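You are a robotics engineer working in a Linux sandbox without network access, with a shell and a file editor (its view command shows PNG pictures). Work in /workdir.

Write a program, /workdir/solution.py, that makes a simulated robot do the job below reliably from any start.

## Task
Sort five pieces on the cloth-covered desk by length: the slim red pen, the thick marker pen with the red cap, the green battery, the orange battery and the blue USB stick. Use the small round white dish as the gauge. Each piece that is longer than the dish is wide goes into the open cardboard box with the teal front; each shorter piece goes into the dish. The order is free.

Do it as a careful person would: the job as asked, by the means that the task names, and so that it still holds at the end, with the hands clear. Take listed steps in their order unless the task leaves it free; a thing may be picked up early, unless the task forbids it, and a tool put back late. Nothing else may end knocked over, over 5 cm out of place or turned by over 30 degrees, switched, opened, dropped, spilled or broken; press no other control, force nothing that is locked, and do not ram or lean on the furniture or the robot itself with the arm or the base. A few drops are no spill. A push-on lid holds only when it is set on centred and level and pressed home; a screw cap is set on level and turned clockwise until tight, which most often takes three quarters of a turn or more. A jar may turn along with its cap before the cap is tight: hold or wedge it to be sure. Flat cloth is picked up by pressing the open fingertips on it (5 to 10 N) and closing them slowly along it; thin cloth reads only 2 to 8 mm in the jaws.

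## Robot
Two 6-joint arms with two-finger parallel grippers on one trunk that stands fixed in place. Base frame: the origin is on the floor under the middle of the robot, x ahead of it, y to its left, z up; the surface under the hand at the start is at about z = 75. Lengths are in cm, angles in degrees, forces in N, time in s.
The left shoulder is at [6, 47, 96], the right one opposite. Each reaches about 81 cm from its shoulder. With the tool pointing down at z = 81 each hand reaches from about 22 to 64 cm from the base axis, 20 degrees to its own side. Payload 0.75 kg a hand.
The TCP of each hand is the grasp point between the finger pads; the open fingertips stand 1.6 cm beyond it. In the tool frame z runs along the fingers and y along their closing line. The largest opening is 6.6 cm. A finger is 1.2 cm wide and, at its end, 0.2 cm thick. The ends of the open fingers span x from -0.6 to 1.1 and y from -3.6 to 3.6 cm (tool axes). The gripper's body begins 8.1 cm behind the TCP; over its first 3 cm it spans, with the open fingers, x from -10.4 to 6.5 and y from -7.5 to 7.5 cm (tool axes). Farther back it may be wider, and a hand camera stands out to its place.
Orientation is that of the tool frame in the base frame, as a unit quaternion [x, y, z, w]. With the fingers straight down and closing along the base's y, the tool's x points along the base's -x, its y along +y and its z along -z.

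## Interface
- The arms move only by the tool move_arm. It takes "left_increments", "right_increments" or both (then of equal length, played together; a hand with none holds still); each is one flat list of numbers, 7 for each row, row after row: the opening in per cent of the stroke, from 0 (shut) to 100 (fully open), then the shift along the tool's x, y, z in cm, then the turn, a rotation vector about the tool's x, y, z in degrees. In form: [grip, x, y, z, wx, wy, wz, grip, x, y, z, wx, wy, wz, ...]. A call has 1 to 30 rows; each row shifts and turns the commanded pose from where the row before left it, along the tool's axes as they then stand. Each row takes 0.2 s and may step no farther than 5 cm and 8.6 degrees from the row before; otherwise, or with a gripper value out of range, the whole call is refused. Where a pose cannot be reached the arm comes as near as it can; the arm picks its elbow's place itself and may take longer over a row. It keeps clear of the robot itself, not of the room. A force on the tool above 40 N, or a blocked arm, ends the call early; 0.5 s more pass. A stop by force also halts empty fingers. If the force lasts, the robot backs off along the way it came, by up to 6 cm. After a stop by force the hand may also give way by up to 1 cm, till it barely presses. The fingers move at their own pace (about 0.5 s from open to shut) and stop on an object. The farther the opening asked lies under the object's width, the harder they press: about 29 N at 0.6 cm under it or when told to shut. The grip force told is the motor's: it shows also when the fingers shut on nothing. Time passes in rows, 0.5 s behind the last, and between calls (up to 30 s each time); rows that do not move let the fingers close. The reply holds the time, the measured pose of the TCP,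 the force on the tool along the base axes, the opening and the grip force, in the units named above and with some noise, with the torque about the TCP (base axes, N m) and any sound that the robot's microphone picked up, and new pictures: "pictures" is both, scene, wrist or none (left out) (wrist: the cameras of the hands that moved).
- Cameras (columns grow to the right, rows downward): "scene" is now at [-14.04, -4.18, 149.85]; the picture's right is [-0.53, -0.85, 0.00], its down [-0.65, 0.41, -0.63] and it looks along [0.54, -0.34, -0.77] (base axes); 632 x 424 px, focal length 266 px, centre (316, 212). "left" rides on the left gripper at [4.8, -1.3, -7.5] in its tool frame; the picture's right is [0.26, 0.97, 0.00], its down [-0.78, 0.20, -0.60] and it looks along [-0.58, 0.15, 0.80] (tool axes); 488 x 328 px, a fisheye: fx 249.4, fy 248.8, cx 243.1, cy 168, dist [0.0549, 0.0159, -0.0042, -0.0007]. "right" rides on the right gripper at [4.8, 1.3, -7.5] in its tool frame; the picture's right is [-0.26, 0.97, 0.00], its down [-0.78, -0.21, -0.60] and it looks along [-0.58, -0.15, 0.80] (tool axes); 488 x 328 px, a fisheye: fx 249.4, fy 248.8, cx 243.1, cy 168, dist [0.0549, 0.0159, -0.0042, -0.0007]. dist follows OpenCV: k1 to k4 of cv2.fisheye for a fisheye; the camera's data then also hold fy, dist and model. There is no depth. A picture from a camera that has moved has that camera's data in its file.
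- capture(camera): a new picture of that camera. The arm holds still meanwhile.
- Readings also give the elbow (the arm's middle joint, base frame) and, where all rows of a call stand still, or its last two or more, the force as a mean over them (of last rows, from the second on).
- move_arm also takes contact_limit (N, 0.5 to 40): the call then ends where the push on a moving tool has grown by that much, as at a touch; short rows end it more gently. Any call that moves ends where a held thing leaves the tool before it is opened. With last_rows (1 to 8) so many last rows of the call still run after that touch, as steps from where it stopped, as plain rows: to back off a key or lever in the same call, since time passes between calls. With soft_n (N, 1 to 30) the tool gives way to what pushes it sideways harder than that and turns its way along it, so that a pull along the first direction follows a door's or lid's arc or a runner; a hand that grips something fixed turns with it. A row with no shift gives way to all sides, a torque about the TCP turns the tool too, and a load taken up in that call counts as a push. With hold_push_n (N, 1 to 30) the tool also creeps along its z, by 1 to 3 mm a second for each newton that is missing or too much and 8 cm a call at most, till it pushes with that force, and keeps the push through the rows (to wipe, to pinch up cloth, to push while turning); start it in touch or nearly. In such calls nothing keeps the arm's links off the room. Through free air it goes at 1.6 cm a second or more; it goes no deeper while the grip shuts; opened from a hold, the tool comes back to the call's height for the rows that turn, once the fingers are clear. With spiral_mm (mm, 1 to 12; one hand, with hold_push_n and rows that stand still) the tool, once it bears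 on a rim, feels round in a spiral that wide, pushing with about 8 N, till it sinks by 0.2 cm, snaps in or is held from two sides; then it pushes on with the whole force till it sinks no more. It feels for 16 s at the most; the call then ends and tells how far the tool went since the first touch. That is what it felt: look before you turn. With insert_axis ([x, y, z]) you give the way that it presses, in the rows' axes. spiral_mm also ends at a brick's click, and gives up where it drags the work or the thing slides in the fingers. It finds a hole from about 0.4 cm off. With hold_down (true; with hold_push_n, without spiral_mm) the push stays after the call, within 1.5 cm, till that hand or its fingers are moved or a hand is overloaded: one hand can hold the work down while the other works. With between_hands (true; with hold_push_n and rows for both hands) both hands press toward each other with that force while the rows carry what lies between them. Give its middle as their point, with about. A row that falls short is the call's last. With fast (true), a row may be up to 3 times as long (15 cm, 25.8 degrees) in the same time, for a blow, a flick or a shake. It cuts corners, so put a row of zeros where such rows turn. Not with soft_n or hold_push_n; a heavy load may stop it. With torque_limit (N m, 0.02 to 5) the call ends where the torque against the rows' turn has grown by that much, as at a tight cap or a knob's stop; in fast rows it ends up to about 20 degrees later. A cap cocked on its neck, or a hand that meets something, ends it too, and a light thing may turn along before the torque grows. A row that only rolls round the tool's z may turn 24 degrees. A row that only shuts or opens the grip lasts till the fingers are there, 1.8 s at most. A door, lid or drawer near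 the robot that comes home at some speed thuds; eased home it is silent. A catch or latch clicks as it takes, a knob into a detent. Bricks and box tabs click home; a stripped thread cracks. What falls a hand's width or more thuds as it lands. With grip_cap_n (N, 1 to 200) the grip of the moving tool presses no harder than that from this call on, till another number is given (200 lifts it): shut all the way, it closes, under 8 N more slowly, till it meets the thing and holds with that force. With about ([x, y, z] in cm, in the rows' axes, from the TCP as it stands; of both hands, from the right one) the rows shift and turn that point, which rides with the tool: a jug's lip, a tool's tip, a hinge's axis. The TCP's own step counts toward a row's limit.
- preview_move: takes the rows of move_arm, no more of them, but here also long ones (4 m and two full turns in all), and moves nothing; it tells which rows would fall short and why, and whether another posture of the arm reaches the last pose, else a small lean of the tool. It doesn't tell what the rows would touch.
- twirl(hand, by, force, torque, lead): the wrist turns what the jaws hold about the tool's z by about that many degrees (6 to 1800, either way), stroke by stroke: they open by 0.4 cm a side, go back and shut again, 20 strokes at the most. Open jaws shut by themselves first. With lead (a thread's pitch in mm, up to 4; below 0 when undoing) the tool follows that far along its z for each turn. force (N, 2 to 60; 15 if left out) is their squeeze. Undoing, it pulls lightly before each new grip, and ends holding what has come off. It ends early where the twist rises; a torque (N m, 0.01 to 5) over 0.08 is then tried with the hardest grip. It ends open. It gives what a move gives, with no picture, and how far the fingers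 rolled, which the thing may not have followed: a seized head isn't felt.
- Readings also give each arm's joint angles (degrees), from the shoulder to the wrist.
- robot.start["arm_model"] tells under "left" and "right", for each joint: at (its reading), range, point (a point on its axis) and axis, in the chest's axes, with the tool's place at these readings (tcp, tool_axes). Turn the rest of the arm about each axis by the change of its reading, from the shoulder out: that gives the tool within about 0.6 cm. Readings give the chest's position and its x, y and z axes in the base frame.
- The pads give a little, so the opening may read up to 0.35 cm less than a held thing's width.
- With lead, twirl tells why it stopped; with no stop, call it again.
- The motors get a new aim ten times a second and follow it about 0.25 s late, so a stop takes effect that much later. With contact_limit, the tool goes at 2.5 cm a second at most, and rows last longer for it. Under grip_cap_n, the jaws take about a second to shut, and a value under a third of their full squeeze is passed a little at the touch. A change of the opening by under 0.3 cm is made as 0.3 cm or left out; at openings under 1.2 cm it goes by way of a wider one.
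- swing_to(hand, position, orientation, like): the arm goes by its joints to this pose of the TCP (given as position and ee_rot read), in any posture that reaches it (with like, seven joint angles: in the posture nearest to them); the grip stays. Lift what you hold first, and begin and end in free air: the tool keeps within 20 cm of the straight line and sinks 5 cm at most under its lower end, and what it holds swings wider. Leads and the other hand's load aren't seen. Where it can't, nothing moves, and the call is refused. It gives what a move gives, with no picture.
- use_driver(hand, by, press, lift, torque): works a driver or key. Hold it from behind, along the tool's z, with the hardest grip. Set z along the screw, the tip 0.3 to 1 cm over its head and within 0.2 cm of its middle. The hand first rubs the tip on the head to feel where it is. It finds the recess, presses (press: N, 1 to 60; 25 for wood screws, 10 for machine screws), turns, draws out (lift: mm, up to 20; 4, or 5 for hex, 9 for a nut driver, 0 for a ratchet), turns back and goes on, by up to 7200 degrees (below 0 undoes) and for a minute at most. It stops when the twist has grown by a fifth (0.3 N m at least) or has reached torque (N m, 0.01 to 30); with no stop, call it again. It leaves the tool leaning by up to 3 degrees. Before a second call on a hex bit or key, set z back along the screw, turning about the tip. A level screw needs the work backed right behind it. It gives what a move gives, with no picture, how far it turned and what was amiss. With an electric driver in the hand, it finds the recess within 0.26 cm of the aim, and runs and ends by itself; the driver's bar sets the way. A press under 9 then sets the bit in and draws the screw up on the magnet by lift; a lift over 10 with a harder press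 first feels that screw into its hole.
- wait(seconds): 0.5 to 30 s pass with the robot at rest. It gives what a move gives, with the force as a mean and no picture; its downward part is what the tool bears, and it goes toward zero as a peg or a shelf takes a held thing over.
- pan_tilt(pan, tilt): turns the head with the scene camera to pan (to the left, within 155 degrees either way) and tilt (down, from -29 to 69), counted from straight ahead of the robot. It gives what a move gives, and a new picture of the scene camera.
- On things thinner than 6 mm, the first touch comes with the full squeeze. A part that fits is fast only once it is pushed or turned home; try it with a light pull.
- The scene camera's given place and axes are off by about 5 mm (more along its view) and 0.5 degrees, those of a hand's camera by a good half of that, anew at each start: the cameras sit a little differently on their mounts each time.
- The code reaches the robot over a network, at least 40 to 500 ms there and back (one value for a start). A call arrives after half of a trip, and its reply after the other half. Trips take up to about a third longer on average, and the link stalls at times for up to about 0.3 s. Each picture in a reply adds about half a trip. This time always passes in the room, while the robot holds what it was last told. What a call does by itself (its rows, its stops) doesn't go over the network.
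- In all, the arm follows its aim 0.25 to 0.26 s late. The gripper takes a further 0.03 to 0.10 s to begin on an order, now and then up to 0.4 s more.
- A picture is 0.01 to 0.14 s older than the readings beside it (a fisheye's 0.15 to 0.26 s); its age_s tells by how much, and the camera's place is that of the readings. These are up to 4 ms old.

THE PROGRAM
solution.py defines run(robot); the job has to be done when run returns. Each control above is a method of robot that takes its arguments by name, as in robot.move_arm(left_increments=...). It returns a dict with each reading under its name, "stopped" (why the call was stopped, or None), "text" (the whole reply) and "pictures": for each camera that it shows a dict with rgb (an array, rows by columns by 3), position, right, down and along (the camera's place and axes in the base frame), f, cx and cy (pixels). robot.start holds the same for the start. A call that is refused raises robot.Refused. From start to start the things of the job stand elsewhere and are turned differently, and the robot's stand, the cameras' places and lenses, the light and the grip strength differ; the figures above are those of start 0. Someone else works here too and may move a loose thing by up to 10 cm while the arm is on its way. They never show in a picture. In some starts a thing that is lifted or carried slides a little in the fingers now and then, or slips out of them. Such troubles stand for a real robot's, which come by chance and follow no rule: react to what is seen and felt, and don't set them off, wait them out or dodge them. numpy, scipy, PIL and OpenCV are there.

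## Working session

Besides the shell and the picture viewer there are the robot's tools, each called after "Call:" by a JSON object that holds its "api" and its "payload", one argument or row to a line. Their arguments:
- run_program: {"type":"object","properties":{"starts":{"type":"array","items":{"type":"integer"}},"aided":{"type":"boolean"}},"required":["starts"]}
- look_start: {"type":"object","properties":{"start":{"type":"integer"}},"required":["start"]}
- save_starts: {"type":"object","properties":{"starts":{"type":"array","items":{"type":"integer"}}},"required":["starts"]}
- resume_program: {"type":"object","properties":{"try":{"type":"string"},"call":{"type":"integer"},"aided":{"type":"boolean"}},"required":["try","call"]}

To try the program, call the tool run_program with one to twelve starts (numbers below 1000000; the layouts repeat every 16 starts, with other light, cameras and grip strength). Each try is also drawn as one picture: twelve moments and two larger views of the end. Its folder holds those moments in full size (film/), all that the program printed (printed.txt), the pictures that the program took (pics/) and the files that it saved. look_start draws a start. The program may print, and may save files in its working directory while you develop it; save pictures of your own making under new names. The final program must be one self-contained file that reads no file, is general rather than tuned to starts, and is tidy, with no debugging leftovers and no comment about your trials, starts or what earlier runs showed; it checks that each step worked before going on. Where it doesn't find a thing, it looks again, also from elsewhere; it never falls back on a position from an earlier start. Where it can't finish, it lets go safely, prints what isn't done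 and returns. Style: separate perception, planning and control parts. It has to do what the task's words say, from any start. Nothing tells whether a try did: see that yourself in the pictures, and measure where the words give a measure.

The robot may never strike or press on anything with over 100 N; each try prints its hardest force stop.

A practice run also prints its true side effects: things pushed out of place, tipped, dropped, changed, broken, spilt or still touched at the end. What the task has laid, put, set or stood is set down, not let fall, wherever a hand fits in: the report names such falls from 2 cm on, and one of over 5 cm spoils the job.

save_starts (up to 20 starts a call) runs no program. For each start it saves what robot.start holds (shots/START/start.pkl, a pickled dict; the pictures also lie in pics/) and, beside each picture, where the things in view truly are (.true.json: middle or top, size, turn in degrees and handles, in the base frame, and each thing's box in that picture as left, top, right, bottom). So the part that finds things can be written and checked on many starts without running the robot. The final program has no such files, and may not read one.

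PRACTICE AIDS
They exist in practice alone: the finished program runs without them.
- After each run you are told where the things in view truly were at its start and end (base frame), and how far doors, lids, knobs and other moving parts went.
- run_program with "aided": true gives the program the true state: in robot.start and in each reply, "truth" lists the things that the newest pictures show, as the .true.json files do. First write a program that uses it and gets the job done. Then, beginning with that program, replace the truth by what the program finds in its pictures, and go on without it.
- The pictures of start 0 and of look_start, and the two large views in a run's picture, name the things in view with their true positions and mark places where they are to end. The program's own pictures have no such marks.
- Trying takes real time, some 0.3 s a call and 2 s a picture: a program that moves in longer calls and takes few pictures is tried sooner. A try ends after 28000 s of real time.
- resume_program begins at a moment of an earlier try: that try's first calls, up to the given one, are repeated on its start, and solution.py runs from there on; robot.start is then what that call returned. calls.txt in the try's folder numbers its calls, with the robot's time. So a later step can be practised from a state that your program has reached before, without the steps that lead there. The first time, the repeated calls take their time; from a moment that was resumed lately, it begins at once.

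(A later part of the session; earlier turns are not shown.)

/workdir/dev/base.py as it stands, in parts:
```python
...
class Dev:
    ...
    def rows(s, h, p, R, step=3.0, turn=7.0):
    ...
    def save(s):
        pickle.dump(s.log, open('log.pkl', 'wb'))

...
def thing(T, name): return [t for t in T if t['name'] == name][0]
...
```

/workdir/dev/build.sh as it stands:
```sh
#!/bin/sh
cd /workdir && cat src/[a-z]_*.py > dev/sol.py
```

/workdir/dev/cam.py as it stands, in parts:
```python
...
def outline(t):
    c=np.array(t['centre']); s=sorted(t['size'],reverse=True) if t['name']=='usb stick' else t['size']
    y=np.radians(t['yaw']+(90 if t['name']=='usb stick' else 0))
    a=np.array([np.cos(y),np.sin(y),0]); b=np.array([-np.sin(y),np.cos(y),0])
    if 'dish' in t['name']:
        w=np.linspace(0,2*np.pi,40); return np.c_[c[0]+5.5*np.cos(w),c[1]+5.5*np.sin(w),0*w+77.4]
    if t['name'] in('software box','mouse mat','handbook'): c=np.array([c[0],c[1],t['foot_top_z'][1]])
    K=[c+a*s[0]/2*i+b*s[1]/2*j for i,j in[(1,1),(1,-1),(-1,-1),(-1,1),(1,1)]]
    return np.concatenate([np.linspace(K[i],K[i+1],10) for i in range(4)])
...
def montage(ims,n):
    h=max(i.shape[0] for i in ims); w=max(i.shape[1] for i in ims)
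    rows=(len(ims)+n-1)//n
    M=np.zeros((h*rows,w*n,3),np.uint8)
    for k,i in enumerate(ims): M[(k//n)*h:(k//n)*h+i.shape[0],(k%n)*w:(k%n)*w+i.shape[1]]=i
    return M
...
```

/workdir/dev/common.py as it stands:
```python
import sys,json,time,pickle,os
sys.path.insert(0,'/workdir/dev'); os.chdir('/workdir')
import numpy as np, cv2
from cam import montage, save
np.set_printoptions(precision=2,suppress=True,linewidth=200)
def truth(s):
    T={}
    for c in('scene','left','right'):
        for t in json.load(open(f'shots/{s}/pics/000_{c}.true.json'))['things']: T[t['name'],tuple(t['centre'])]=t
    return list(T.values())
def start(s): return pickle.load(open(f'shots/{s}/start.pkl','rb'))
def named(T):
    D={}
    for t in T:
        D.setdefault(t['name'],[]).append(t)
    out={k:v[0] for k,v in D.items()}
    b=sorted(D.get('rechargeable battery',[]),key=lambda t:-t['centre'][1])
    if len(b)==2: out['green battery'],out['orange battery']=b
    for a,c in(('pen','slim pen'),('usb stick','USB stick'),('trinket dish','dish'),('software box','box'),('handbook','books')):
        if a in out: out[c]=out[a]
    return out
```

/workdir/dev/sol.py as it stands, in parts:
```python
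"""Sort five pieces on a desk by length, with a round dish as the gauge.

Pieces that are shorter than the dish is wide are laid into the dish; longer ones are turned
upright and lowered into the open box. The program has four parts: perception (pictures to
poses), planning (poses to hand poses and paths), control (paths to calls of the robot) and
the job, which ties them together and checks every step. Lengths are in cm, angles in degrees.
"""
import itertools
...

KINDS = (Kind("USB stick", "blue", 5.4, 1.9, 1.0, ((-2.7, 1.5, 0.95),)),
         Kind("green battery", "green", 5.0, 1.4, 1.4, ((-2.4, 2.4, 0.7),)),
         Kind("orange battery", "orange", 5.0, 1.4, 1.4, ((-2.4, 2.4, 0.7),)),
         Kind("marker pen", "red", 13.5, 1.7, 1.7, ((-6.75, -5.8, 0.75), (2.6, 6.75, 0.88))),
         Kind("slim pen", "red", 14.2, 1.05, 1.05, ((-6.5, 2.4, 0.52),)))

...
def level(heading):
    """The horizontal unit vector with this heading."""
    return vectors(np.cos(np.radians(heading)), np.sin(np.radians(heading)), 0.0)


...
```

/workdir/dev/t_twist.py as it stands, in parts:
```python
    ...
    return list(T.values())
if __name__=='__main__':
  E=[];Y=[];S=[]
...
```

View /workdir/v/m.png

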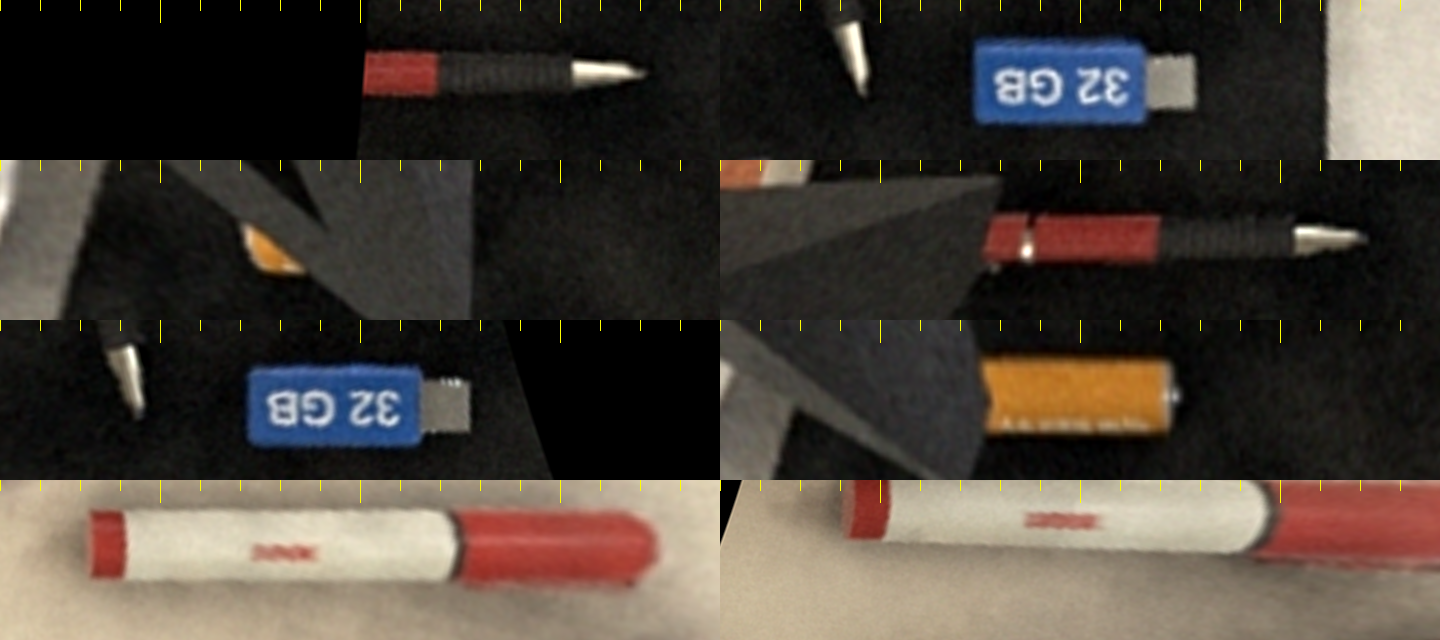

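```bash
cd /workdir; cp src/b_picture.py dev/old_b_picture.py
cat > src/a_head.py <<'E'
"""Sort five pieces on a desk by length, with a round dish as the gauge.

Pieces that are shorter than the dish is wide are laid into the dish; longer ones are turned
upright and lowered into the open box. The program has four parts: perception (pictures to
poses), planning (poses to hand poses and paths), control (paths to calls of the robot) and
the job, which ties them together and checks every step. Lengths are in cm, angles in degrees.
"""
import copy
import itertools
from dataclasses import dataclass, replace
from typing import NamedTuple

import cv2
import numpy as np
from scipy.optimize import least_squares
from scipy.spatial.transform import Rotation

UP = np.array([0.0, 0.0, 1.0])
SIDES = ("left", "right")

# The sizes of the things. Where they are is found anew at every start.
DESK_Z, MAT_Z, BOOKS_Z = 75.0, 75.3, 80.0
BOOKS_SIZE = np.array([23.1, 19.4, BOOKS_Z - DESK_Z])
BOX_SIZE = np.array([13.9, 5.8, 13.7])
RIM_Z = BOOKS_Z + BOX_SIZE[2]
DISH_HEIGHT, DISH_FLOOR, DISH_FLAT = 2.4, 0.4, 0.55

# The robot's build.
SHOULDERS = {"left": np.array([6.0, 47.0, 96.0]), "right": np.array([6.0, -47.0, 96.0])}
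UPPER_ARM, FOREARM, HAND_LENGTH = 30.59, 30.0, 19.97
PLATE_FRONT, PLATE_FOOT, PLATE_TOP = 17.5, 77.5, 83.3
FULL_OPENING = 6.6
TIP = np.array([0.3, 0.0, 1.75])
# Sections of one finger in the tool frame: z, its span in x, and its inner and outer face,
# counted from half the opening.
FINGER_SECTIONS = np.array([(1.75, -0.2, 0.85, 0.0, 0.2), (-3.6, -2.1, 2.0, 0.5, 2.4),
                            (-4.3, -2.3, 2.65, 0.6, 2.6), (-5.5, -2.7, 2.65, 0.7, 2.8),
                            (-7.5, -2.2, 2.2, 0.8, 2.8)])


# ======================================================================================
# Geometry. Most functions also take stacks of their arguments.
# ======================================================================================

def norm(v):
    return np.sqrt(np.einsum("...i,...i->...", v, v))


def dot(a, b):
    return np.einsum("...i,...i->...", a, b)


def unit(v):
    return v / np.maximum(norm(v), 1e-9)[..., None]


def vectors(x, y, z):
    return np.stack(np.broadcast_arrays(x, y, z), -1).astype(float)


def level(heading):
    """The horizontal unit vector with this heading."""
    return vectors(np.cos(np.radians(heading)), np.sin(np.radians(heading)), 0.0)


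def heading_of(v):
    return np.degrees(np.arctan2(v[..., 1], v[..., 0]))


def wrapped(angle, period=360.0):
    return (angle + period / 2) % period - period / 2


def ramp(value, low, high):
    return np.clip((value - low) / (high - low), 0.0, 1.0)


def turn(axis, angle):
    """The rotation about the x, y or z axis (0, 1 or 2)."""
    angle = np.radians(np.asarray(angle, float))
    i, j = (axis + 1) % 3, (axis + 2) % 3
    matrix = np.zeros(angle.shape + (3, 3))
    matrix[..., axis, axis] = 1.0
    matrix[..., i, i] = matrix[..., j, j] = np.cos(angle)
    matrix[..., j, i] = np.sin(angle)
    matrix[..., i, j] = -np.sin(angle)
    return matrix


def from_rotvec(rotvec):
    return Rotation.from_rotvec(rotvec, degrees=True).as_matrix()


def to_rotvec(matrix):
    return Rotation.from_matrix(matrix).as_rotvec(degrees=True)


def grid(*values):
    """Every combination of the values, one to a row."""
    return np.stack([axis.ravel() for axis in np.meshgrid(*values, indexing="ij")], 1)


class Pose(NamedTuple):
    """A frame: its origin, and its axes as columns."""
    position: np.ndarray
    axes: np.ndarray

    def carry(self, points):
        """Points given in this frame, in the base frame."""
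        return self.position[..., None, :] + points @ np.swapaxes(self.axes, -1, -2)

    def shifted(self, by):
        return Pose(self.position + by, self.axes)


@dataclass(frozen=True)
class Place:
    """Where a thing is: its middle, the direction of its length, and how well a picture agrees."""
    middle: np.ndarray
    direction: np.ndarray
    scale: float = 1.0
    quality: float = 0.0

    def local(self, points):
        """The points in the thing's level frame: along it, to its left, and up."""
        return (points - self.middle) @ turn(2, heading_of(self.direction))

    def shifted(self, by):
        return replace(self, middle=self.middle + by)


def finger_points(opening, steps):
    """Corners of both fingers in the tool frame, as [..., finger, section, corner, xyz]."""
    z = np.linspace(FINGER_SECTIONS[0, 0], FINGER_SECTIONS[-1, 0], steps)
    x0, x1, y0, y1 = (np.interp(-z, -FINGER_SECTIONS[:, 0], column)
                      for column in FINGER_SECTIONS.T[1:])
    half = np.asarray(opening, float)[..., None] / 2
    one = np.stack([vectors(x, y + half, z) for x, y in itertools.product((x0, x1), (y0, y1))], -2)
    return np.stack([one, one * [1, -1, 1]], -4)


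def best_of(merit, start, spread, low=-np.inf, high=np.inf, count=120, rounds=8):
    """Maximises merit, a function of a stack of parameter rows, by the cross-entropy method."""
    random = np.random.default_rng(0)
    best, spread = np.array(start, float), np.array(spread, float)
    mean, scatter = best, np.eye(len(best))
    for _ in range(rounds):
        noise = random.standard_normal((count, len(best))) @ np.linalg.cholesky(scatter).T
        trials = np.clip(np.vstack([best, mean, mean + noise * spread]), low, high)
        values = merit(trials)
        elite = trials[np.argsort(-values)[:count // 8]]
        best = elite[0]
        offsets = (elite - 0.5 * (mean + elite.mean(0))) / np.maximum(spread, 1e-9)
        mean, scatter = elite.mean(0), 0.1 * scatter + offsets.T @ offsets / len(elite)
    return best, float(values.max())


E
cat > src/b_picture.py <<'E'
# ======================================================================================
# Perception: pictures
# ======================================================================================

def colour_map(image, name):
    """For each pixel of a white-balanced image, how surely it has the colour, from 0 to 1."""
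    red, green, blue = np.moveaxis(image, -1, 0)
    top = image.max(-1)
    chroma = top - image.min(-1)
    saturation = chroma / (top + 0.06)
    hue = np.degrees(np.arctan2(np.sqrt(3.0) * (green - blue), 2 * red - green - blue))
    if name == "light":
        return np.log(image.mean(-1) + 0.05)
    if name == "white":
        return ramp(saturation, 0.3, 0.18) * ramp(top, 0.25, 0.5)
    if name == "black":
        return ramp(top, 0.36, 0.24) * ramp(chroma, 0.12, 0.06)
    middle, sure, doubtful, pale, rich, strong = {
        "red": (0, 12, 22, 0.18, 0.5, 0.12), "orange": (33, 10, 18, 0.35, 0.6, 0.3),
        "green": (130, 25, 42, 0.14, 0.4, 0.16), "blue": (220, 14, 24, 0.12, 0.4, 0.14),
        "teal": (192, 13, 22, 0.25, 0.5, 0.1), "card": (45, 16, 30, 0.07, 0.2, 0.04),
        "cover": (200, 35, 55, 0.04, 0.14, 0.08)}[name]
    return (ramp(np.abs(wrapped(hue - middle)), doubtful, sure) * ramp(saturation, pale, rich)
            * ramp(chroma, 0.3 * strong, strong))


def white_of(pixels):
    """The colour of the cloth: the commonest tint among the bright, nearly grey pixels."""
    pixels = pixels[(pixels.min(1) > 50) & (pixels.max(1) < 250)]
    tints = np.log(pixels[:, [0, 2]] / pixels[:, [1]])
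    grey = norm((tints - [0.06, -0.08]) / [0.22, 0.17]) < 1.0
    grey &= tints[:, 0] - tints[:, 1] > -0.1
    if grey.sum() < 200:
        return np.array([170.0, 160.0, 147.0])
    pixels = pixels[grey]
    return np.median(pixels[pixels[:, 1] >= np.median(pixels[:, 1])], axis=0)


class Picture:
    """One picture, its camera, and which of its pixels are free of the robot itself."""

    def __init__(self, data, shift=0.0):
        self.rgb = cv2.GaussianBlur(np.asarray(data["rgb"], np.float32)[..., :3], (0, 0), 0.6)
        self.position = np.array(data["position"], float) + shift
        axes = np.array([data["right"], data["down"], data["along"]], float).T
        self.axes = Rotation.from_matrix(axes).as_matrix()
        self.focal = np.array([data["f"], data.get("fy", data["f"])], float)
        self.centre = np.array([data["cx"], data["cy"]], float) - 0.5
        self.dist = data.get("dist")
        self.free = np.pad(np.ones(np.array(self.rgb.shape[:2]) - 2, np.float32), 1)
        self.white = white_of(self.rgb[::3, ::3].reshape(-1, 3))
        self._maps = {}

    def turned(self, rotvec, pivot):
        """The same picture, with its camera turned about a point."""
        other, rotation = copy.copy(self), from_rotvec(rotvec)
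        other.position = pivot + rotation @ (self.position - pivot)
        other.axes = rotation @ self.axes
        return other

    def _bent(self, angle):
        return angle * np.polyval([*self.dist[::-1], 1.0], angle ** 2)

    def project(self, points):
        local = (points - self.position) @ self.axes
        side, depth = local[..., :2], local[..., 2:]
        if self.dist is None:
            return self.centre + self.focal * side / np.maximum(depth, 1e-3)
        radius = np.maximum(norm(side), 1e-9)[..., None]
        angle = np.minimum(np.arctan2(radius, depth), 1.6)
        return self.centre + self.focal * side / radius * self._bent(angle)

    def on_level(self, pixels, z):
        """Where the pixels' rays meet the horizontal plane at z."""
        side = (np.asarray(pixels, float) - self.centre) / self.focal
        radius = np.maximum(norm(side), 1e-9)[..., None]
        if self.dist is None:
            angle = np.arctan(radius)
        else:
            table = np.linspace(0.0, 1.6, 400)
            angle = np.interp(radius, self._bent(table), table)
        rays = np.concatenate([side / radius * np.sin(angle), np.cos(angle)], -1) @ self.axes.T
        return self.position + rays * (z - self.position[2]) / np.minimum(rays[..., 2:], -1e-3)

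    def map(self, name):
        if name == "free":
            return self.free
        if name not in self._maps:
            self._maps[name] = colour_map(self.rgb / self.white, name).astype(np.float32)
        return self._maps[name]

    def sample(self, name, pixels):
        """A map's values at the pixels; 0 outside the picture."""
        flat = np.clip(pixels, -9, 9999).reshape(-1, pixels.shape[-2], 2).astype(np.float32)
        return cv2.remap(self.map(name), flat, None, cv2.INTER_LINEAR).reshape(pixels.shape[:-1])

    def hide(self, groups, margin):
        """Marks what lies behind the hull of each group of points as hidden."""
        mask = np.zeros(self.free.shape, np.uint8)
        for points in groups:
            pixels = np.rint(np.clip(self.project(points), -3000, 3000)).astype(np.int32)
            cv2.fillConvexPoly(mask, cv2.convexHull(pixels), 1)
        brush = cv2.getStructuringElement(cv2.MORPH_ELLIPSE, (2 * margin + 1, 2 * margin + 1))
        self.free[cv2.dilate(mask, brush) > 0] = 0.0

    def hide_fingers(self, hand, opening):
        """Hides the hand's own fingers: the dark pixels near where they have to be."""
        fingers = hand.carry(finger_points(opening, 12).reshape(-1, 3)).reshape(2, -1, 4, 3)
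        before = self.free.copy()
        self.hide([finger[i:i + 2].reshape(-1, 3) for finger in fingers for i in range(11)], 14)
        dark = (self.rgb.max(-1) < 105) & (np.ptp(self.rgb, axis=-1) < 26)
        dark = cv2.morphologyEx(dark.astype(np.uint8), cv2.MORPH_OPEN, np.ones((3, 3)))
        self.free = np.where(cv2.dilate(dark, np.ones((3, 3))) > 0, self.free, before)

    def blobs(self, colour):
        """The pixels of each connected patch of a colour."""
        mask = (self.map(colour) * self.free > 0.45).astype(np.uint8)
        count, labels, stats, _ = cv2.connectedComponentsWithStats(
            cv2.morphologyEx(mask, cv2.MORPH_CLOSE, np.ones((3, 3))))
        return [np.argwhere(labels == label)[:, ::-1].astype(float)
                for label in range(1, count) if stats[label, cv2.CC_STAT_AREA] >= 8]

    def step(self, colour, edge, inward, depth=np.inf):
        """How much more of a colour lies just inside an outline than just outside it, and
        whether that can be seen. The probes lie at several distances, which gives a sharp peak."""
        strides = np.resize([0.45, 1.0, 0.7], edge.shape[-2])
        reach = (strides * (0.25 + 1.5 * norm(edge - self.position) / self.focal[0]))[..., None]
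        inner = self.project(edge + inward * np.minimum(reach, depth))
        outer = self.project(edge - inward * reach)
        return (self.sample(colour, inner) - self.sample(colour, outer),
                np.minimum(self.sample("free", inner), self.sample("free", outer)))


E
cat > src/c_shapes.py <<'E'
# ======================================================================================
# Perception: what the things look like, and how they are found
# ======================================================================================

def in_work_area(points):
    x, y = points[..., 0], points[..., 1]
    return (x > 12.0) & (x < 80.0) & (np.abs(y) < 50.0)


class Shape:
    """Something that is found by laying its outline over a picture.

    probes(picture, middles, directions, scales) gives, for a stack of trial places, how well
    each probe on the outline agrees, whether it can be seen, and its weight. guesses(picture,
    books) gives rough places that are worth a closer fit.
    """
    good_enough = 0.45

    def merit(self, picture, middles, directions, scales):
        agreement, seen, weights = self.probes(picture, middles, directions, scales)
        return (agreement * seen + 0.25 * (1.0 - seen)) @ weights / weights.sum()

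    def judged(self, picture, place):
        """The place with its quality: the agreement of the seen probes, less if they are few."""
        agreement, seen, weights = self.probes(
            picture, place.middle[None], place.direction[None], np.array([place.scale]))
        enough = max(seen[0] @ weights, 0.6 * weights.sum())
        return replace(place, quality=float((agreement * seen)[0] @ weights / enough))

    def fit(self, picture, guess, reach=0.8, swing=10.0, stretch=0.0):
        """The level place near a guess that agrees best with the picture."""
        def places(rows):
            return vectors(rows[..., 0], rows[..., 1], guess.middle[2]), level(rows[..., 2]), rows[..., 3]

        start = [*guess.middle[:2], heading_of(guess.direction), 1.0]
        row, _ = best_of(lambda rows: self.merit(picture, *places(rows)), start,
                         [reach, reach, swing, stretch], count=80)
        return self.judged(picture, Place(*places(row)))

    def find(self, picture, books=None, near=None, within=np.inf):
        """The best place in the picture, or None. near is where it was last known to be."""
        guesses = self.guesses(picture, books) + ([] if near is None else [near])

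        def distance(place):
            return 0.0 if near is None else norm(place.middle - near.middle)

        def rank(place):
            return place.quality - 0.004 * min(distance(place), 30.0)

        guesses = [self.judged(picture, guess) for guess in guesses if distance(guess) < within + 3]
        fits = [self.fit(picture, guess) for guess in sorted(guesses, key=rank)[-4:]]
        fits = [fit for fit in fits if fit.quality >= self.good_enough and distance(fit) < within]
        return max(fits, key=rank, default=None)


class Band(NamedTuple):
    """A coloured stretch of a piece, measured along it from its middle."""
    colour: str
    start: float
    end: float
    radius: float
    weight: float = 1.0


class Piece(Shape):
    """A rod with coloured bands. The first band is the one that catches the eye."""

    def __init__(self, name, length, width, height, *bands):
        self.name, self.length, self.width, self.height = name, length, width, height
        self.bands = bands

    def axis(self, middle, direction, count=7):
        """Points along the piece, such that balls of its width around them fill it."""
        half = (self.length - self.height) / 2
        return middle[..., None, :] + direction[..., None, :] * np.linspace(-half, half, count)[:, None]

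    def probes(self, picture, middles, directions, scales):
        parts, directions = [], directions[:, None]
        for colour, start, end, radius, weight in self.bands:
            stations = np.linspace(start, end, 9)
            spine = middles[:, None] + directions * (scales[:, None] * stations)[..., None]
            rays = unit(spine - picture.position)
            across = unit(np.cross(directions, rays))
            edges = [spine[:, 1:-1] + sign * radius * across[:, 1:-1] for sign in (1, -1)]
            inward = [-sign * across[:, 1:-1] for sign in (1, -1)]
            for index, sign in ((0, -1), (8, 1)):
                ray = rays[:, [index]]
                away = dot(sign * directions, ray)[..., None]
                outward = unit(sign * directions - away * ray)
                is_end_face = abs(stations[index]) >= self.length / 2
                bulge = 0.45 * self.height * (np.abs(away) if is_end_face else away)
                edges.append(spine[:, [index]] + bulge * outward
                             + across[:, [index]] * radius * np.array([[-0.3], [0.0], [0.3]]))
                inward.append(np.repeat(-outward, 3, axis=1))
            agreement, seen = picture.step(colour, np.hstack(edges), np.hstack(inward), radius)
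            parts.append((agreement, seen, weight * np.r_[np.ones(14), np.full(6, 1.5)]))
        return [np.concatenate(part, -1) for part in zip(*parts)]

    def guesses(self, picture, books):
        band, guesses = self.bands[0], []
        for pixels in picture.blobs(band.colour):
            points = picture.on_level(pixels, BOOKS_Z + self.height / 2)
            if not covers(books, BOOKS_SIZE, points.mean(0)):
                points = picture.on_level(pixels, MAT_Z + self.height / 2)
                if covers(books, BOOKS_SIZE, points.mean(0)):
                    continue
            centre = points.mean(0)
            variances, ways = np.linalg.eigh(np.cov(points[:, :2].T))
            width, length = np.sqrt(12.0 * np.maximum(variances, 0.0))
            full = band.end - band.start
            if in_work_area(centre) and 0.3 * full < length < 1.5 * full and width < 4 * band.radius:
                spare = max(full - length, 0.0) / 2
                for sign, slide in itertools.product((1, -1), (0.0, spare, -spare)[:3 if spare > 0.6 else 1]):
                    direction = sign * np.append(ways[:, 1], 0.0)
                    middle = centre - direction * ((band.start + band.end) / 2 + slide)
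                    guesses.append(Place(middle, direction))
        return guesses

    def fit_in_hand(self, picture, hand, hold):
        """Where the piece lies between the fingers. Both holds are places in the tool frame."""
        pivot = hold.middle + hold.direction * dot(TIP - hold.middle, hold.direction)

        def holds(rows):
            slide, swing, deeper, aside, askew = rows.T
            direction = turn(1, swing) @ unit(hold.direction + np.radians(askew)[:, None] * [0, 1, 0])[..., None]
            direction = direction[..., 0]
            along = dot(hold.middle - pivot, hold.direction) + slide
            return pivot + vectors(0.0, aside, deeper) + direction * along[:, None], direction

        def merit(rows):
            middles, directions = holds(rows)
            unlikely = ((rows / [4.0, 60.0, 1.2, 1.0, 10.0]) ** 2).sum(1)
            return self.merit(picture, hand.carry(middles), directions @ hand.axes.T,
                              np.ones(len(rows))) - 0.15 * unlikely

        row, _ = max((best_of(merit, [0.0, swing, 0.0, 0.0, 0.0], [1.0, 12.0, 0.3, 0.2, 1.5], count=160, rounds=10)
                      for swing in (0.0, 25.0, 55.0, -25.0)), key=lambda result: result[1])
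        middles, directions = holds(row[None])
        seen = self.judged(picture, Place(hand.carry(middles)[0], hand.axes @ directions[0]))
        return Place(middles[0], directions[0], quality=seen.quality)


class Outline(Shape):
    """Straight edges of a level thing: colour, two ends, and the way to the colour's side."""

    def __init__(self, name, edges, good_enough):
        self.name, self.edges, self.good_enough = name, edges, good_enough

    def probes(self, picture, middles, directions, scales):
        frames, parts = Pose(middles, turn(2, heading_of(directions))), []
        for colour, start, end, inside in self.edges:
            start, end, inside = np.array([start, end, inside], float)
            edge = frames.carry(start + np.linspace(0.06, 0.94, 15)[:, None] * (end - start))
            across = unit(np.cross((frames.axes @ (end - start))[:, None], edge - picture.position))
            inward = across * np.sign(dot(across, (frames.axes @ inside)[:, None]))[..., None]
            parts.append((*picture.step(colour, edge, inward), np.full(15, norm(end - start))))
        return [np.concatenate(part, -1) for part in zip(*parts)]


class Box(Outline):
    """The open box. Its place is the middle of its rim; its teal front is to its left."""

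    def __init__(self):
        x, y = BOX_SIZE[:2] / 2
        edges = [("teal", (-x, y, 0), (x, y, 0), (0, 0, -1)), ("card", (-x, y, 0), (x, y, 0), (0, -1, 0))]
        for side in (-x, x):
            edges += [("teal", (side, y, 0), (side, y, -8), (-side, 0, 0)),
                      ("card", (side, y, 0), (side, -y, 0), (-side, 0, 0))]
        super().__init__("box", edges, 0.25)

    def guesses(self, picture, books):
        guesses = []
        for pixels in picture.blobs("teal"):
            front = picture.on_level(pixels.mean(0), RIM_Z - 5.0)
            area = len(pixels) * (norm(front - picture.position) / picture.focal[0]) ** 2
            if in_work_area(front) and area > 15.0:
                for heading, back in grid([60.0, 75.0, 90.0, 105.0, 120.0], np.arange(-2.0, 2.1)):
                    middle = front + 5.0 * UP + (BOX_SIZE[1] / 2 + back) * level(heading - 90.0)
                    guesses.append(Place(middle, level(heading)))
        return guesses


class Books(Outline):
    """The books that the box stands on. Their place is the middle of the top cover."""

    def __init__(self):
        corners = np.array([(1, 1, 0), (-1, 1, 0), (-1, -1, 0), (1, -1, 0)]) * BOOKS_SIZE / 2
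        super().__init__("books", [("cover", a, b, -a - b)
                                   for a, b in zip(corners, np.roll(corners, 1, 0))], 0.0)

    def under(self, picture, box):
        guess = Place(vectors(*box.middle[:2], BOOKS_Z), box.direction)
        return self.fit(picture, self.fit(picture, guess, reach=2.5, swing=4.0), swing=2.0)


class Dish(Shape):
    """A ring that is white inside and brighter than its surroundings all the way round."""
    name, length, good_enough = "dish", 11.0, 0.55

    def probes(self, picture, middles, directions, scales):
        outward = level(np.arange(0.0, 360.0, 9.0))
        edge = middles[:, None] + outward * (scales * 0.49 * self.length)[:, None, None]
        brighter, seen = picture.step("light", edge, -outward)
        white = picture.sample("white", picture.project(edge - 0.7 * outward))
        return np.tanh(brighter / 0.09) * white, seen, np.ones(len(outward))

    def guesses(self, picture, books):
        middles = grid(np.arange(22.0, 78.0, 0.7), np.arange(-42.0, 42.0, 0.7), DESK_Z + DISH_HEIGHT)
        middles = middles[picture.sample("white", picture.project(middles)) > 0.0]
        middles = np.vstack([middles, vectors(50.0, 0.0, DESK_Z + DISH_HEIGHT)])
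        merits = self.merit(picture, middles, None, np.ones(len(middles)))
        return [Place(middle, level(0.0)) for middle in middles[np.argsort(-merits)[:4]]]


def covers(place, size, points, margin=0.0):
    """Whether the points lie over the footprint of a thing."""
    return (np.abs(place.local(points)[..., :2]) < size[:2] / 2 + margin).all(-1)


BOX, BOOKS, DISH = Box(), Books(), Dish()
PIECES = (
    Piece("blue USB stick", 5.4, 1.9, 1.0, Band("blue", -2.7, 1.5, 0.98), Band("white", 1.6, 2.7, 0.6, 0.2)),
    Piece("green battery", 5.0, 1.4, 1.4, Band("green", -2.35, 2.35, 0.7)),
    Piece("orange battery", 5.0, 1.4, 1.4, Band("orange", -2.35, 2.35, 0.7)),
    Piece("slim red pen", 14.2, 1.05, 1.05, Band("red", -6.3, 1.95, 0.53),
          Band("black", 2.0, 5.3, 0.5, 0.15), Band("white", 5.3, 6.9, 0.28, 0.2)),
    Piece("thick marker pen", 13.5, 1.65, 1.7, Band("red", 2.5, 6.75, 0.9), Band("red", -6.75, -5.9, 0.8, 0.6)),
)


E
cat > dev/t_find.py <<'E'
from common import *
import sol
from sol import *
NM={'blue USB stick':'USB stick','slim red pen':'slim pen','thick marker pen':'marker pen'}
def tplace(N,sh):
    t=N[NM.get(sh.name,sh.name)]; y=t['yaw']+(90 if 'usb' in t['name'] else 0); c=np.array(t['centre'],float)
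    if sh.name in('box','books','dish'): c[2]=t['foot_top_z'][1]
    if sh.name in('box','books'): y+=180
    return Place(c,level(y))
def hide_plate(P):
    P.hide([grid([0,PLATE_FRONT],[-60,60],[PLATE_FOOT,PLATE_TOP])],2)
if __name__=='__main__':
  Q={}
  for s in range(56):
    st=start(s); N=named(truth(s)); P=Picture(st['pictures']['scene']); hide_plate(P)
    t0=time.time(); F={}
    F[BOX]=BOX.find(P); 
    if F[BOX] is None: print(s,'no box'); continue
    F[BOOKS]=BOOKS.under(P,F[BOX]); F[DISH]=DISH.find(P)
    for p in PIECES: F[p]=p.find(P,F[BOOKS])
    E={sh:f.middle-tplace(N,sh).middle for sh,f in F.items() if f is not None and (NM.get(sh.name,sh.name) in N)}
    m=np.median(list(E.values()),0); o=''
    for sh,f in F.items():
        if sh not in E: o+=' | %s MISSING'%sh.name; continue
        e=(E[sh]-m)[:2]; dy=wrapped(heading_of(f.direction)-heading_of(tplace(N,sh).direction),180 if 'batt' in sh.name else 360)*(sh is not DISH)
        sc=sh.fit(P,f,.3,3,.1).scale
        if norm(e)>1 or abs(dy)>6 or f.quality<sh.good_enough+.08: o+=' | %s %s %.0f q%.2f'%(sh.name,e,dy,f.quality)
        if norm(e)<2: Q.setdefault(sh.name,[]).append([*e,dy,f.quality,sc])
    if o: print(s,m[:2],o)
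  print(time.time()-t0)
  for k,v in Q.items(): v=np.array(v); print(k,len(v),'mean',v.mean(0),'sd',v.std(0),'qmin %.2f'%v[:,3].min())
E
sh dev/build.sh; python3 dev/t_find.py
```

```text
0 [-1.13  0.41]  | green battery [ 0.03 -0.04] -8 q0.88 | thick marker pen [-0.03 -0.21] -6 q0.48
1 [-0.33 -0.1 ]  | books [-0.86  0.58] 0 q0.74 | dish [-30.27 -31.02] 0 q0.73 | green battery [ 13.88 -56.19] 2 q0.99 | thick marker pen [-1.39  9.14] -164 q0.81
2 [-0.81  0.21]  | books [-1.48  0.31] 0 q0.71 | green battery [ 14.39 -56.66] 16 q0.90
3 [0.65 0.79]  | books [-1.14  0.  ] 1 q0.54 | green battery [ 14.57 -57.34] -1 q0.98 | orange battery [-0.26  0.21] -12 q0.81
4 [-0.08 -0.02]  | orange battery [0. 0.] -19 q0.69 | slim red pen MISSING
5 [ 0.1  -0.14]  | books MISSING | green battery [ 14.69 -57.26] 1 q0.96 | orange battery [0.4  0.24] 14 q0.76
6 [-0.3   0.42]  | books MISSING | orange battery [-0.27 -0.04] -13 q0.74
7 [ 1.08 -0.01]  | books [-1.57 -0.02] -0 q0.70 | green battery [ 15.08 -58.08] -7 q0.92
9 [-0.6  -1.14]  | books [-1.61  0.12] 0 q0.55 | green battery [ 14.32 -57.04] 2 q0.96 | orange battery [-0.08 -0.01] -13 q0.75
10 [-0.74  0.06]  | blue USB stick [-0.39  0.13] -18 q0.66 | green battery [ 14.48 -57.06] -2 q0.95 | orange battery [0.56 0.05] 14 q0.68
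11 [1.17 0.43]  | books [-1.47  0.02] 1 q0.70 | green battery [ 14.59 -57.57] 12 q0.94 | slim red pen MISSING
12 [-2.1   0.36]  | green battery [ 13.6  -55.97] 2 q0.99 | orange battery [0.33 0.02] -10 q0.74 | slim red pen [-3.82 -0.81] 179 q0.73
13 [0.24 0.18]  | books [-1.52  0.29] -0 q0.72 | orange battery [0.02 0.05] 15 q0.58
14 [-0.78  0.03]  | green battery [ 13.9  -56.46] -2 q0.94 | orange battery [0.03 0.12] -28 q0.71 | slim red pen MISSING | thick marker pen [-1.26 -8.59] 163 q0.80
15 [0.28 0.15]  | green battery [ 14.58 -57.17] -6 q0.92 | orange battery [0.39 0.2 ] -13 q0.68 | slim red pen MISSING | thick marker pen MISSING
17 [-0.35  0.26]  | books [-1.16  0.17] 0 q0.72 | green battery [ 13.86 -57.02] -1 q0.94 | orange battery [0.2  0.05] -12 q0.81
19 [-1.06 -1.22]  | green battery [ 14.41 -57.37] 11 q0.98 | orange battery [-0.26  0.04] -12 q0.65
20 [-0.2  -0.22]  | green battery [ 0.1  -0.06] -7 q0.86
21 [-0.91 -0.21]  | books [-1.03  0.19] 1 q0.70 | green battery [ 14.81 -57.19] 2 q0.91 | orange battery [0.21 0.15] 12 q0.63
22 [-1.25 -0.71]  | books [-1.18  0.27] 0 q0.64 | green battery [ 0.5  -0.11] -11 q0.82 | orange battery [-0.12 -0.19] -13 q0.75
23 [0.86 0.34]  | green battery [ 14.19 -57.57] 12 q0.87
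24 [0.75 0.12]  | books [-1.22  0.05] 1 q0.70
25 [ 0.67 -0.86]  | books [-1.84  0.15] 0 q0.73 | orange battery [ 0.17 -0.14] -16 q0.67
26 [1.79 0.25]  | books [-1.14  0.18] -0 q0.71 | green battery [ 14.47 -57.29] -4 q0.94 | orange battery [0.34 0.18] 14 q0.73
27 [ 0.21 -0.77]  | green battery [ 15.21 -57.8 ] -2 q0.94 | orange battery [-0.08 -0.11] 20 q0.72 | slim red pen [-0.14  4.4 ] 180 q0.62
28 [ 0.49 -0.08]  | books [-1.06  0.21] -0 q0.75 | green battery [ 14.28 -57.4 ] 3 q0.94 | orange battery [0.51 0.06] -12 q0.68 | slim red pen [-4.43 -0.41] 175 q0.59
29 [0.11 0.27]  | books [-0.98 -0.37] 1 q0.35 | green battery [ 14.4  -56.89] 14 q0.83 | slim red pen MISSING
30 [-0.44  0.19]  | orange battery [0.25 0.02] -7 q0.77
31 [-1.    0.44]  | thick marker pen MISSING
33 [ 0.81 -0.63]  | green battery [ 14.57 -57.9 ] -3 q0.97 | thick marker pen [-2.06  9.17] -160 q0.77
34 [ 0.29 -0.12]  | green battery [ 14.44 -56.97] 1 q0.94
36 [-0.73 -0.36]  | books [-1.1   0.26] 0 q0.81 | green battery [ 13.98 -56.97] 6 q0.90
37 [-1.09 -0.13]  | books [-0.96  0.62] 0 q0.71 | orange battery [0.25 0.04] 9 q0.63
40 [ 1.37 -0.51]  | books [-1.3  -0.19] -1 q0.52 | orange battery [ 0.54 -0.01] -12 q0.70
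41 [0.41 0.16]  | books [-1.56  0.11] 0 q0.56 | green battery [ 15.16 -57.22] -0 q0.90 | orange battery [0.15 0.15] -8 q0.82
42 [0.19 0.39]  | books [-1.03  0.13] 0 q0.77 | orange battery [0.23 0.06] 6 q0.80
43 [ 0.67 -0.2 ]  | books [-1.07  0.24] 1 q0.59 | green battery [ 15.23 -57.3 ] -5 q0.95 | orange battery [-0.01 -0.13] 22 q0.70
44 [-0.65  0.41]  | green battery [ 15.35 -57.3 ] 4 q0.96 | orange battery [0.28 0.01] -21 q0.65
45 [-0.62 -0.2 ]  | books [-1.74  0.01] 1 q0.71 | green battery [ 15.11 -57.44] 6 q0.97
47 [0.56 0.13]  | green battery [ 14.07 -57.  ] 8 q0.91 | thick marker pen MISSING
48 [-0.38 -0.27]  | slim red pen [-1.66  3.71] 172 q0.67
49 [ 0.18 -1.05]  | books MISSING | dish [-30.74 -31.23] 0 q0.72 | green battery [ 14.48 -56.83] 6 q0.98 | orange battery [0.21 0.23] 8 q0.80
50 [-0.13  0.89]  | books [-1.28  0.04] -0 q0.53 | green battery [ 14.35 -56.74] 10 q0.94
51 [ 0.22 -0.78]  | orange battery [0.22 0.  ] -10 q0.60 | slim red pen [0.87 3.94] 174 q0.53
52 [-0.62  0.08]  | green battery [ 14.57 -57.29] 1 q0.98 | orange battery [0.07 0.07] -6 q0.82
53 [-1.15  0.12]  | books [-1.3   0.34] 0 q0.60 | green battery [ 14.68 -56.43] -7 q0.95 | orange battery [0.1  0.19] 12 q0.74
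54 [ 0.14 -0.34]  | orange battery [-0.08 -0.02] -10 q0.77
55 [0.26 0.82]  | green battery [ 14.69 -57.16] 8 q0.96 | slim red pen [-4.66 -0.35] 169 q0.66
0.5167131423950195
box 56 mean [0.1  0.03 1.01 0.77 1.  ] sd [0.18 0.19 0.86 0.09 0.02] qmin 0.59
books 53 mean [-0.97  0.11  0.34  0.67  1.  ] sd [0.41 0.18 0.98 0.11 0.03] qmin 0.35
dish 54 mean [-0.15 -0.11  0.    0.79  0.97] sd [0.25 0.19 0.   0.07 0.04] qmin 0.64
blue USB stick 56 mean [-0.   -0.04 -1.24  0.83  1.08] sd [0.14 0.13 3.03 0.06 0.04] qmin 0.66
green battery 24 mean [ 0.17  0.06 -1.07  0.86  0.9 ] sd [0.18 0.13 3.44 0.04 0.04] qmin 0.79
orange battery 56 mean [ 0.16  0.02 -2.16  0.75  0.82] sd [ 0.21  0.11 10.3   0.07  0.06] qmin 0.58
slim red pen 45 mean [ 0.04  0.04 -1.56  0.68  0.96] sd [0.3  0.2  1.35 0.06 0.03] qmin 0.56
thick marker pen 50 mean [-0.06  0.02 -0.84  0.77  0.98] sd [0.16 0.17 1.08 0.08 0.01] qmin 0.48
```

```bash
cd /workdir; cat > dev/t_view.py <<'E'
from t_find import *
def ortho(P,c,R=(-24,32,-32,42),k=6,z=75.8,im=None):
    v,u=np.meshgrid(np.arange(R[1],R[0],-1/k),np.arange(R[3],R[2],-1/k),indexing='ij')
    return cv2.remap(P.rgb/P.white*190 if im is None else im,P.project(vectors(c[0]+v,c[1]+u,z)).astype(np.float32),None,cv2.INTER_LINEAR).clip(0,255).astype(np.uint8)
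def maps(P):
    m=lambda n:P.map(n)[...,None]
    return (m('red')*[255,0,0]+m('orange')*[255,160,0]+m('green')*[0,255,0]+m('blue')*[0,0,255]+m('teal')*[0,160,160]+m('cover')*[60,0,60]+(1-P.free[...,None])*70).astype(np.float32)
if __name__=='__main__':
    ims=[]
    for s in map(int,sys.argv[1:]):
        st=start(s); N=named(truth(s)); P=Picture(st['pictures']['scene']); hide_plate(P); c=N['box']['centre']
        ims+=[ortho(P,c),ortho(P,c,im=maps(P))]
    save('v/m.png',montage(ims,4))
E
python3 dev/t_view.py 1 4 11 14 12 49
```

```text
(no output)
```

View /workdir/v/m.png

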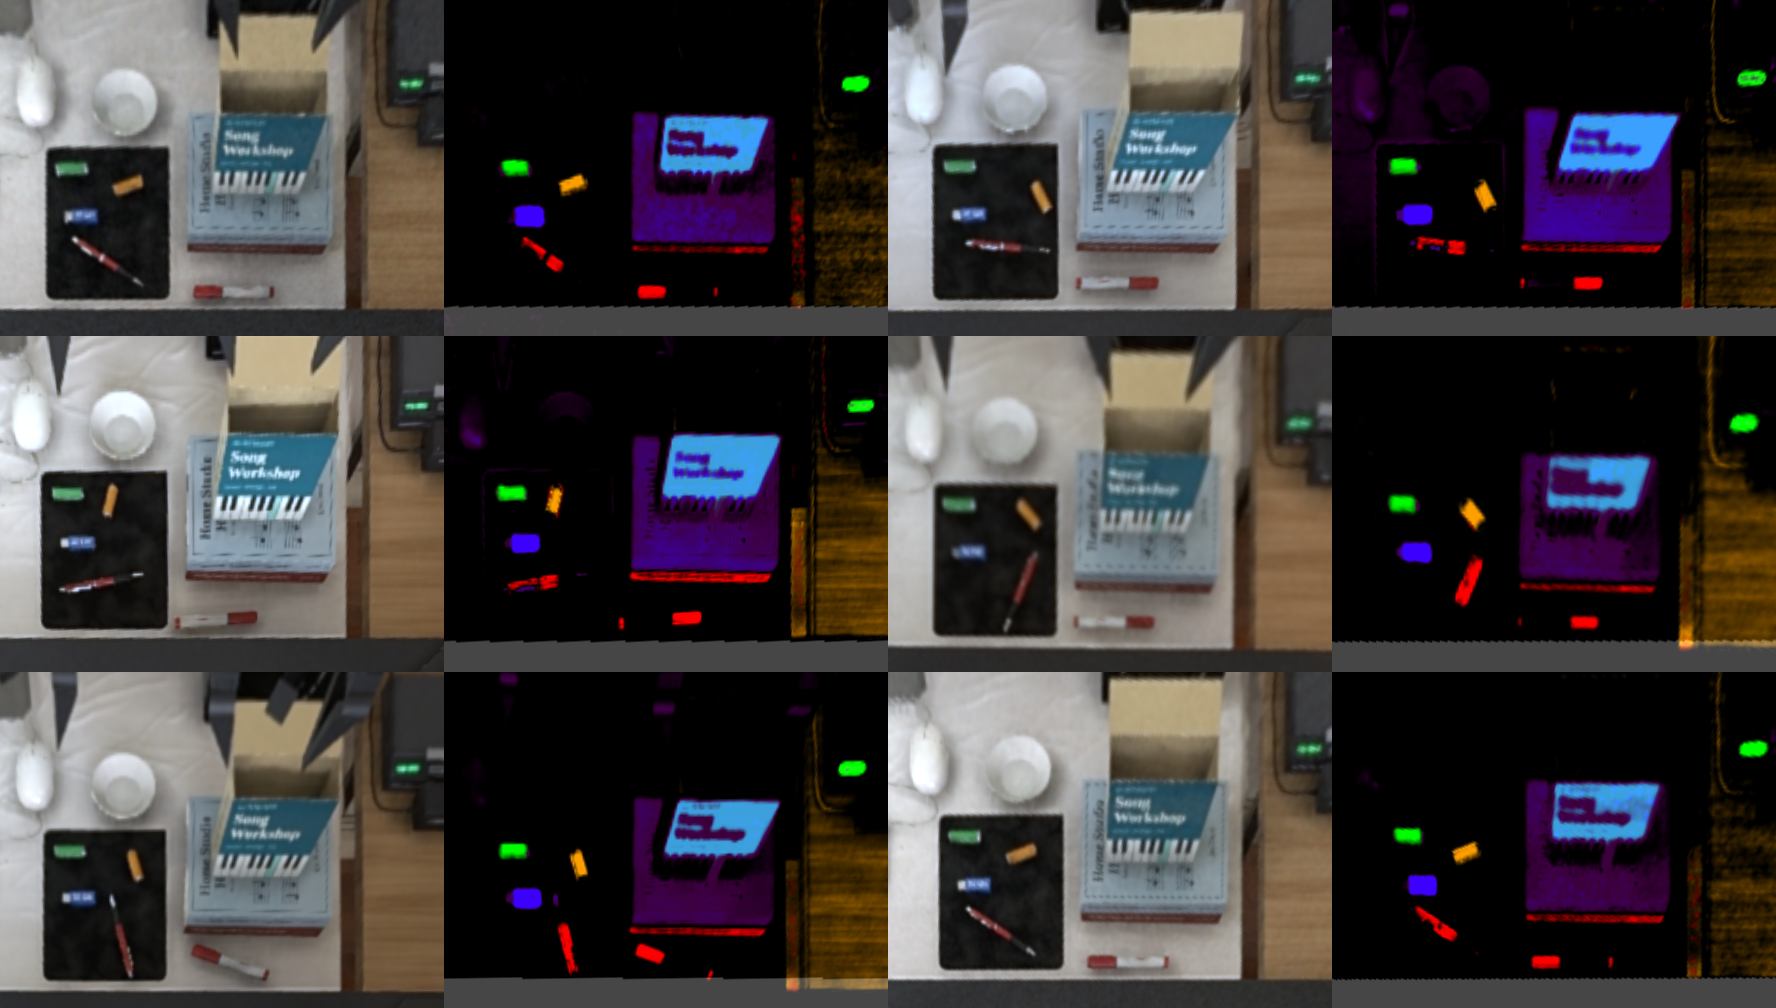

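```bash
cd /workdir; python3 - <<'E'
import re
p='src/b_picture.py'; s=open(p).read()
a=s.index('    middle, sure, doubtful, pale, rich, strong'); b=s.index('def white_of')
s=s[:a]+'''    middle, sure, doubtful, pale, rich, strong = {
        "red": (0, 14, 24, 0.08, 0.2, 0.17), "orange": (33, 12, 20, 0.25, 0.45, 0.36),
        "green": (130, 25, 42, 0.1, 0.25, 0.22), "blue": (222, 16, 26, 0.1, 0.28, 0.26),
        "teal": (192, 13, 22, 0.25, 0.5, 0.1), "card": (45, 16, 30, 0.07, 0.2, 0.04),
        "cover": (200, 35, 55, 0.04, 0.14, 0.08)}[name]
    return (ramp(np.abs(wrapped(hue - middle)), doubtful, sure) * ramp(saturation, pale, rich)
            * ramp(chroma, 0.25 * strong, strong))


'''+s[b:]
a=s.index('    def step(')
s=s[:a]+'''    def astride(self, edge, inward, depth=np.inf):
        """Pixels just inside and just outside an outline, and whether both can be seen. They
        lie at several distances from it, so that agreement peaks sharply."""
        strides = np.resize([0.45, 1.0, 0.7], edge.shape[-2])
        reach = (strides * (0.25 + 1.5 * norm(edge - self.position) / self.focal[0]))[..., None]
        inner = self.project(edge + inward * np.minimum(reach, depth))
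        outer = self.project(edge - inward * reach)
        return inner, outer, np.minimum(self.sample("free", inner), self.sample("free", outer))

    def step(self, name, inner, outer):
        return self.sample(name, inner) - self.sample(name, outer)


'''
open(p,'w').write(s)
p='src/c_shapes.py'; s=open(p).read()
s=s.replace('''            agreement, seen = picture.step(colour, np.hstack(edges), np.hstack(inward), radius)
''','''            inner, outer, seen = picture.astride(np.hstack(edges), np.hstack(inward), radius)
            inside = picture.sample(colour, inner)
            crisp = inside * np.tanh(np.abs(picture.step("light", inner, outer)) / 0.25)
            if colour in ("white", "black"):
                agreement = 0.4 * inside + 0.6 * crisp
            else:
                agreement = 0.65 * (inside - picture.sample(colour, outer)) + 0.35 * crisp
''')
s=s.replace('''            parts.append((*picture.step(colour, edge, inward), np.full(15, norm(end - start))))''','''            inner, outer, seen = picture.astride(edge, inward)
            parts.append((picture.step(colour, inner, outer), seen, np.full(15, norm(end - start))))''')
s=s.replace('''        brighter, seen = picture.step("light", edge, -outward)
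        white = picture.sample("white", picture.project(edge - 0.7 * outward))
        return np.tanh(brighter / 0.09) * white, seen, np.ones(len(outward))''','''        inner, outer, seen = picture.astride(edge, -outward)
        white = picture.sample("white", picture.project(edge - 0.7 * outward))
        agreement = white * np.tanh(picture.step("light", inner, outer) / 0.09)
        return agreement, seen, np.ones(len(outward))''')
s=s.replace('''        corners = np.array([(1, 1, 0), (-1, 1, 0), (-1, -1, 0), (1, -1, 0)]) * BOOKS_SIZE / 2
        super().__init__("books", [("cover", a, b, -a - b)
                                   for a, b in zip(corners, np.roll(corners, 1, 0))], 0.0)
''','''        x, y, thickness = BOOKS_SIZE / 2
        super().__init__("books", [("cover", (-x, y, -thickness), (x, y, -thickness), (0, 0, 1)),
                                   ("cover", (-x, -y, 0), (x, -y, 0), (0, 1, 0)),
                                   ("cover", (x, -y, 0), (x, y, 0), (-1, 0, 0)),
                                   ("cover", (-x, -y, 0), (-x, y, 0), (1, 0, 0))], 0.0)
''')
s=s.replace('''        middles = np.vstack([middles, vectors(50.0, 0.0, DESK_Z + DISH_HEIGHT)])
''','''        middles = middles[~covers(books, BOOKS_SIZE, middles, 0.45 * self.length)]
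        if not len(middles):
            return []
''')
s=s.replace('Band("white", 1.6, 2.7, 0.6, 0.2))','Band("white", 1.6, 2.7, 0.6, 0.25))')
s=s.replace('''Band("black", 2.0, 5.3, 0.5, 0.15), Band("white", 5.3, 6.9, 0.28, 0.2)),''','''Band("black", 2.0, 5.3, 0.5, 0.15), Band("white", 5.3, 6.9, 0.28, 0.3)),''')
s=s.replace('''Band("red", -6.75, -5.9, 0.8, 0.6)),''','''Band("red", -6.75, -5.9, 0.8, 0.5),
          Band("white", -5.9, 2.3, 0.82, 0.4)),''')
s=s.replace('''    def find(self, picture, books=None, near=None, within=np.inf):
        """The best place in the picture, or None. near is where it was last known to be."""
        guesses = self.guesses(picture, books) + ([] if near is None else [near])
''','''    def find(self, picture, books=None, near=None, within=np.inf, allowed=in_work_area):
        """The best place in the picture, or None. near is where it was last known to be."""
        guesses = [guess for guess in self.guesses(picture, books) if allowed(guess.middle)]
        guesses += [] if near is None else [near]
''')
s=s.replace("if in_work_area(centre) and 0.3","if 0.3").replace("if in_work_area(front) and area > 15.0","if area > 15.0")
s=s.replace("width < 4 * band.radius","width < 2 * band.radius + 2.5")
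open(p,'w').write(s)
p='dev/t_find.py'; s=open(p).read()
s=s.replace("F[DISH]=DISH.find(P)","F[DISH]=DISH.find(P,F[BOOKS])").replace("p.find(P,F[BOOKS])","p.find(P,F[BOOKS],allowed=lambda m:in_work_area(m) and m[1]>F[BOOKS].middle[1]-17)").replace("abs(dy)>6","abs(dy)>12")
open(p,'w').write(s)
E
sh dev/build.sh; python3 dev/t_find.py | cut -c1-170
```

```text
1 [-0.36 -0.07]  | dish [-30.24 -31.06] 0 q0.73
5 [ 0.04 -0.03]  | books MISSING
6 [-0.21  0.42]  | books MISSING
15 [0.23 0.29]  | thick marker pen [ 7.67 51.81] 91 q0.48
31 [-0.94  0.43]  | books [-1.25 -0.27] -1 q0.37 | thick marker pen [ 8.   50.82] 98 q0.60
32 [-0.81 -0.94]  | books [-1.19 -0.12] -2 q0.47
33 [ 0.81 -0.47]  | thick marker pen [-2.08  9.2 ] -160 q0.80
47 [0.57 0.14]  | thick marker pen MISSING
49 [ 0.2  -0.96]  | books MISSING | dish [-30.75 -31.32] 0 q0.72
51 [ 0.16 -0.8 ]  | slim red pen [0.7  3.99] 179 q0.84
0.6011331081390381
box 56 mean [ 0.06 -0.01  1.01  0.77  1.  ] sd [0.19 0.21 0.87 0.09 0.02] qmin 0.59
books 53 mean [0.12 0.03 0.42 0.73 1.  ] sd [0.42 0.19 0.78 0.15 0.05] qmin 0.37
dish 54 mean [-0.2  -0.16  0.    0.79  0.97] sd [0.24 0.19 0.   0.07 0.04] qmin 0.64
blue USB stick 56 mean [-0.    0.02 -0.84  0.93  1.03] sd [0.12 0.1  2.18 0.03 0.04] qmin 0.83
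green battery 56 mean [0.04 0.07 0.01 0.95 1.  ] sd [0.13 0.12 2.81 0.02 0.04] qmin 0.87
orange battery 56 mean [ 0.06 -0.01 -0.33  0.91  0.94] sd [0.11 0.09 3.45 0.03 0.05] qmin 0.83
slim red pen 55 mean [ 0.   -0.02 -0.65  0.87  0.98] sd [0.22 0.13 1.02 0.04 0.03] qmin 0.72
thick marker pen 52 mean [-0.11  0.03 -0.42  0.86  0.99] sd [0.17 0.19 0.96 0.03 0.01] qmin 0.76
```

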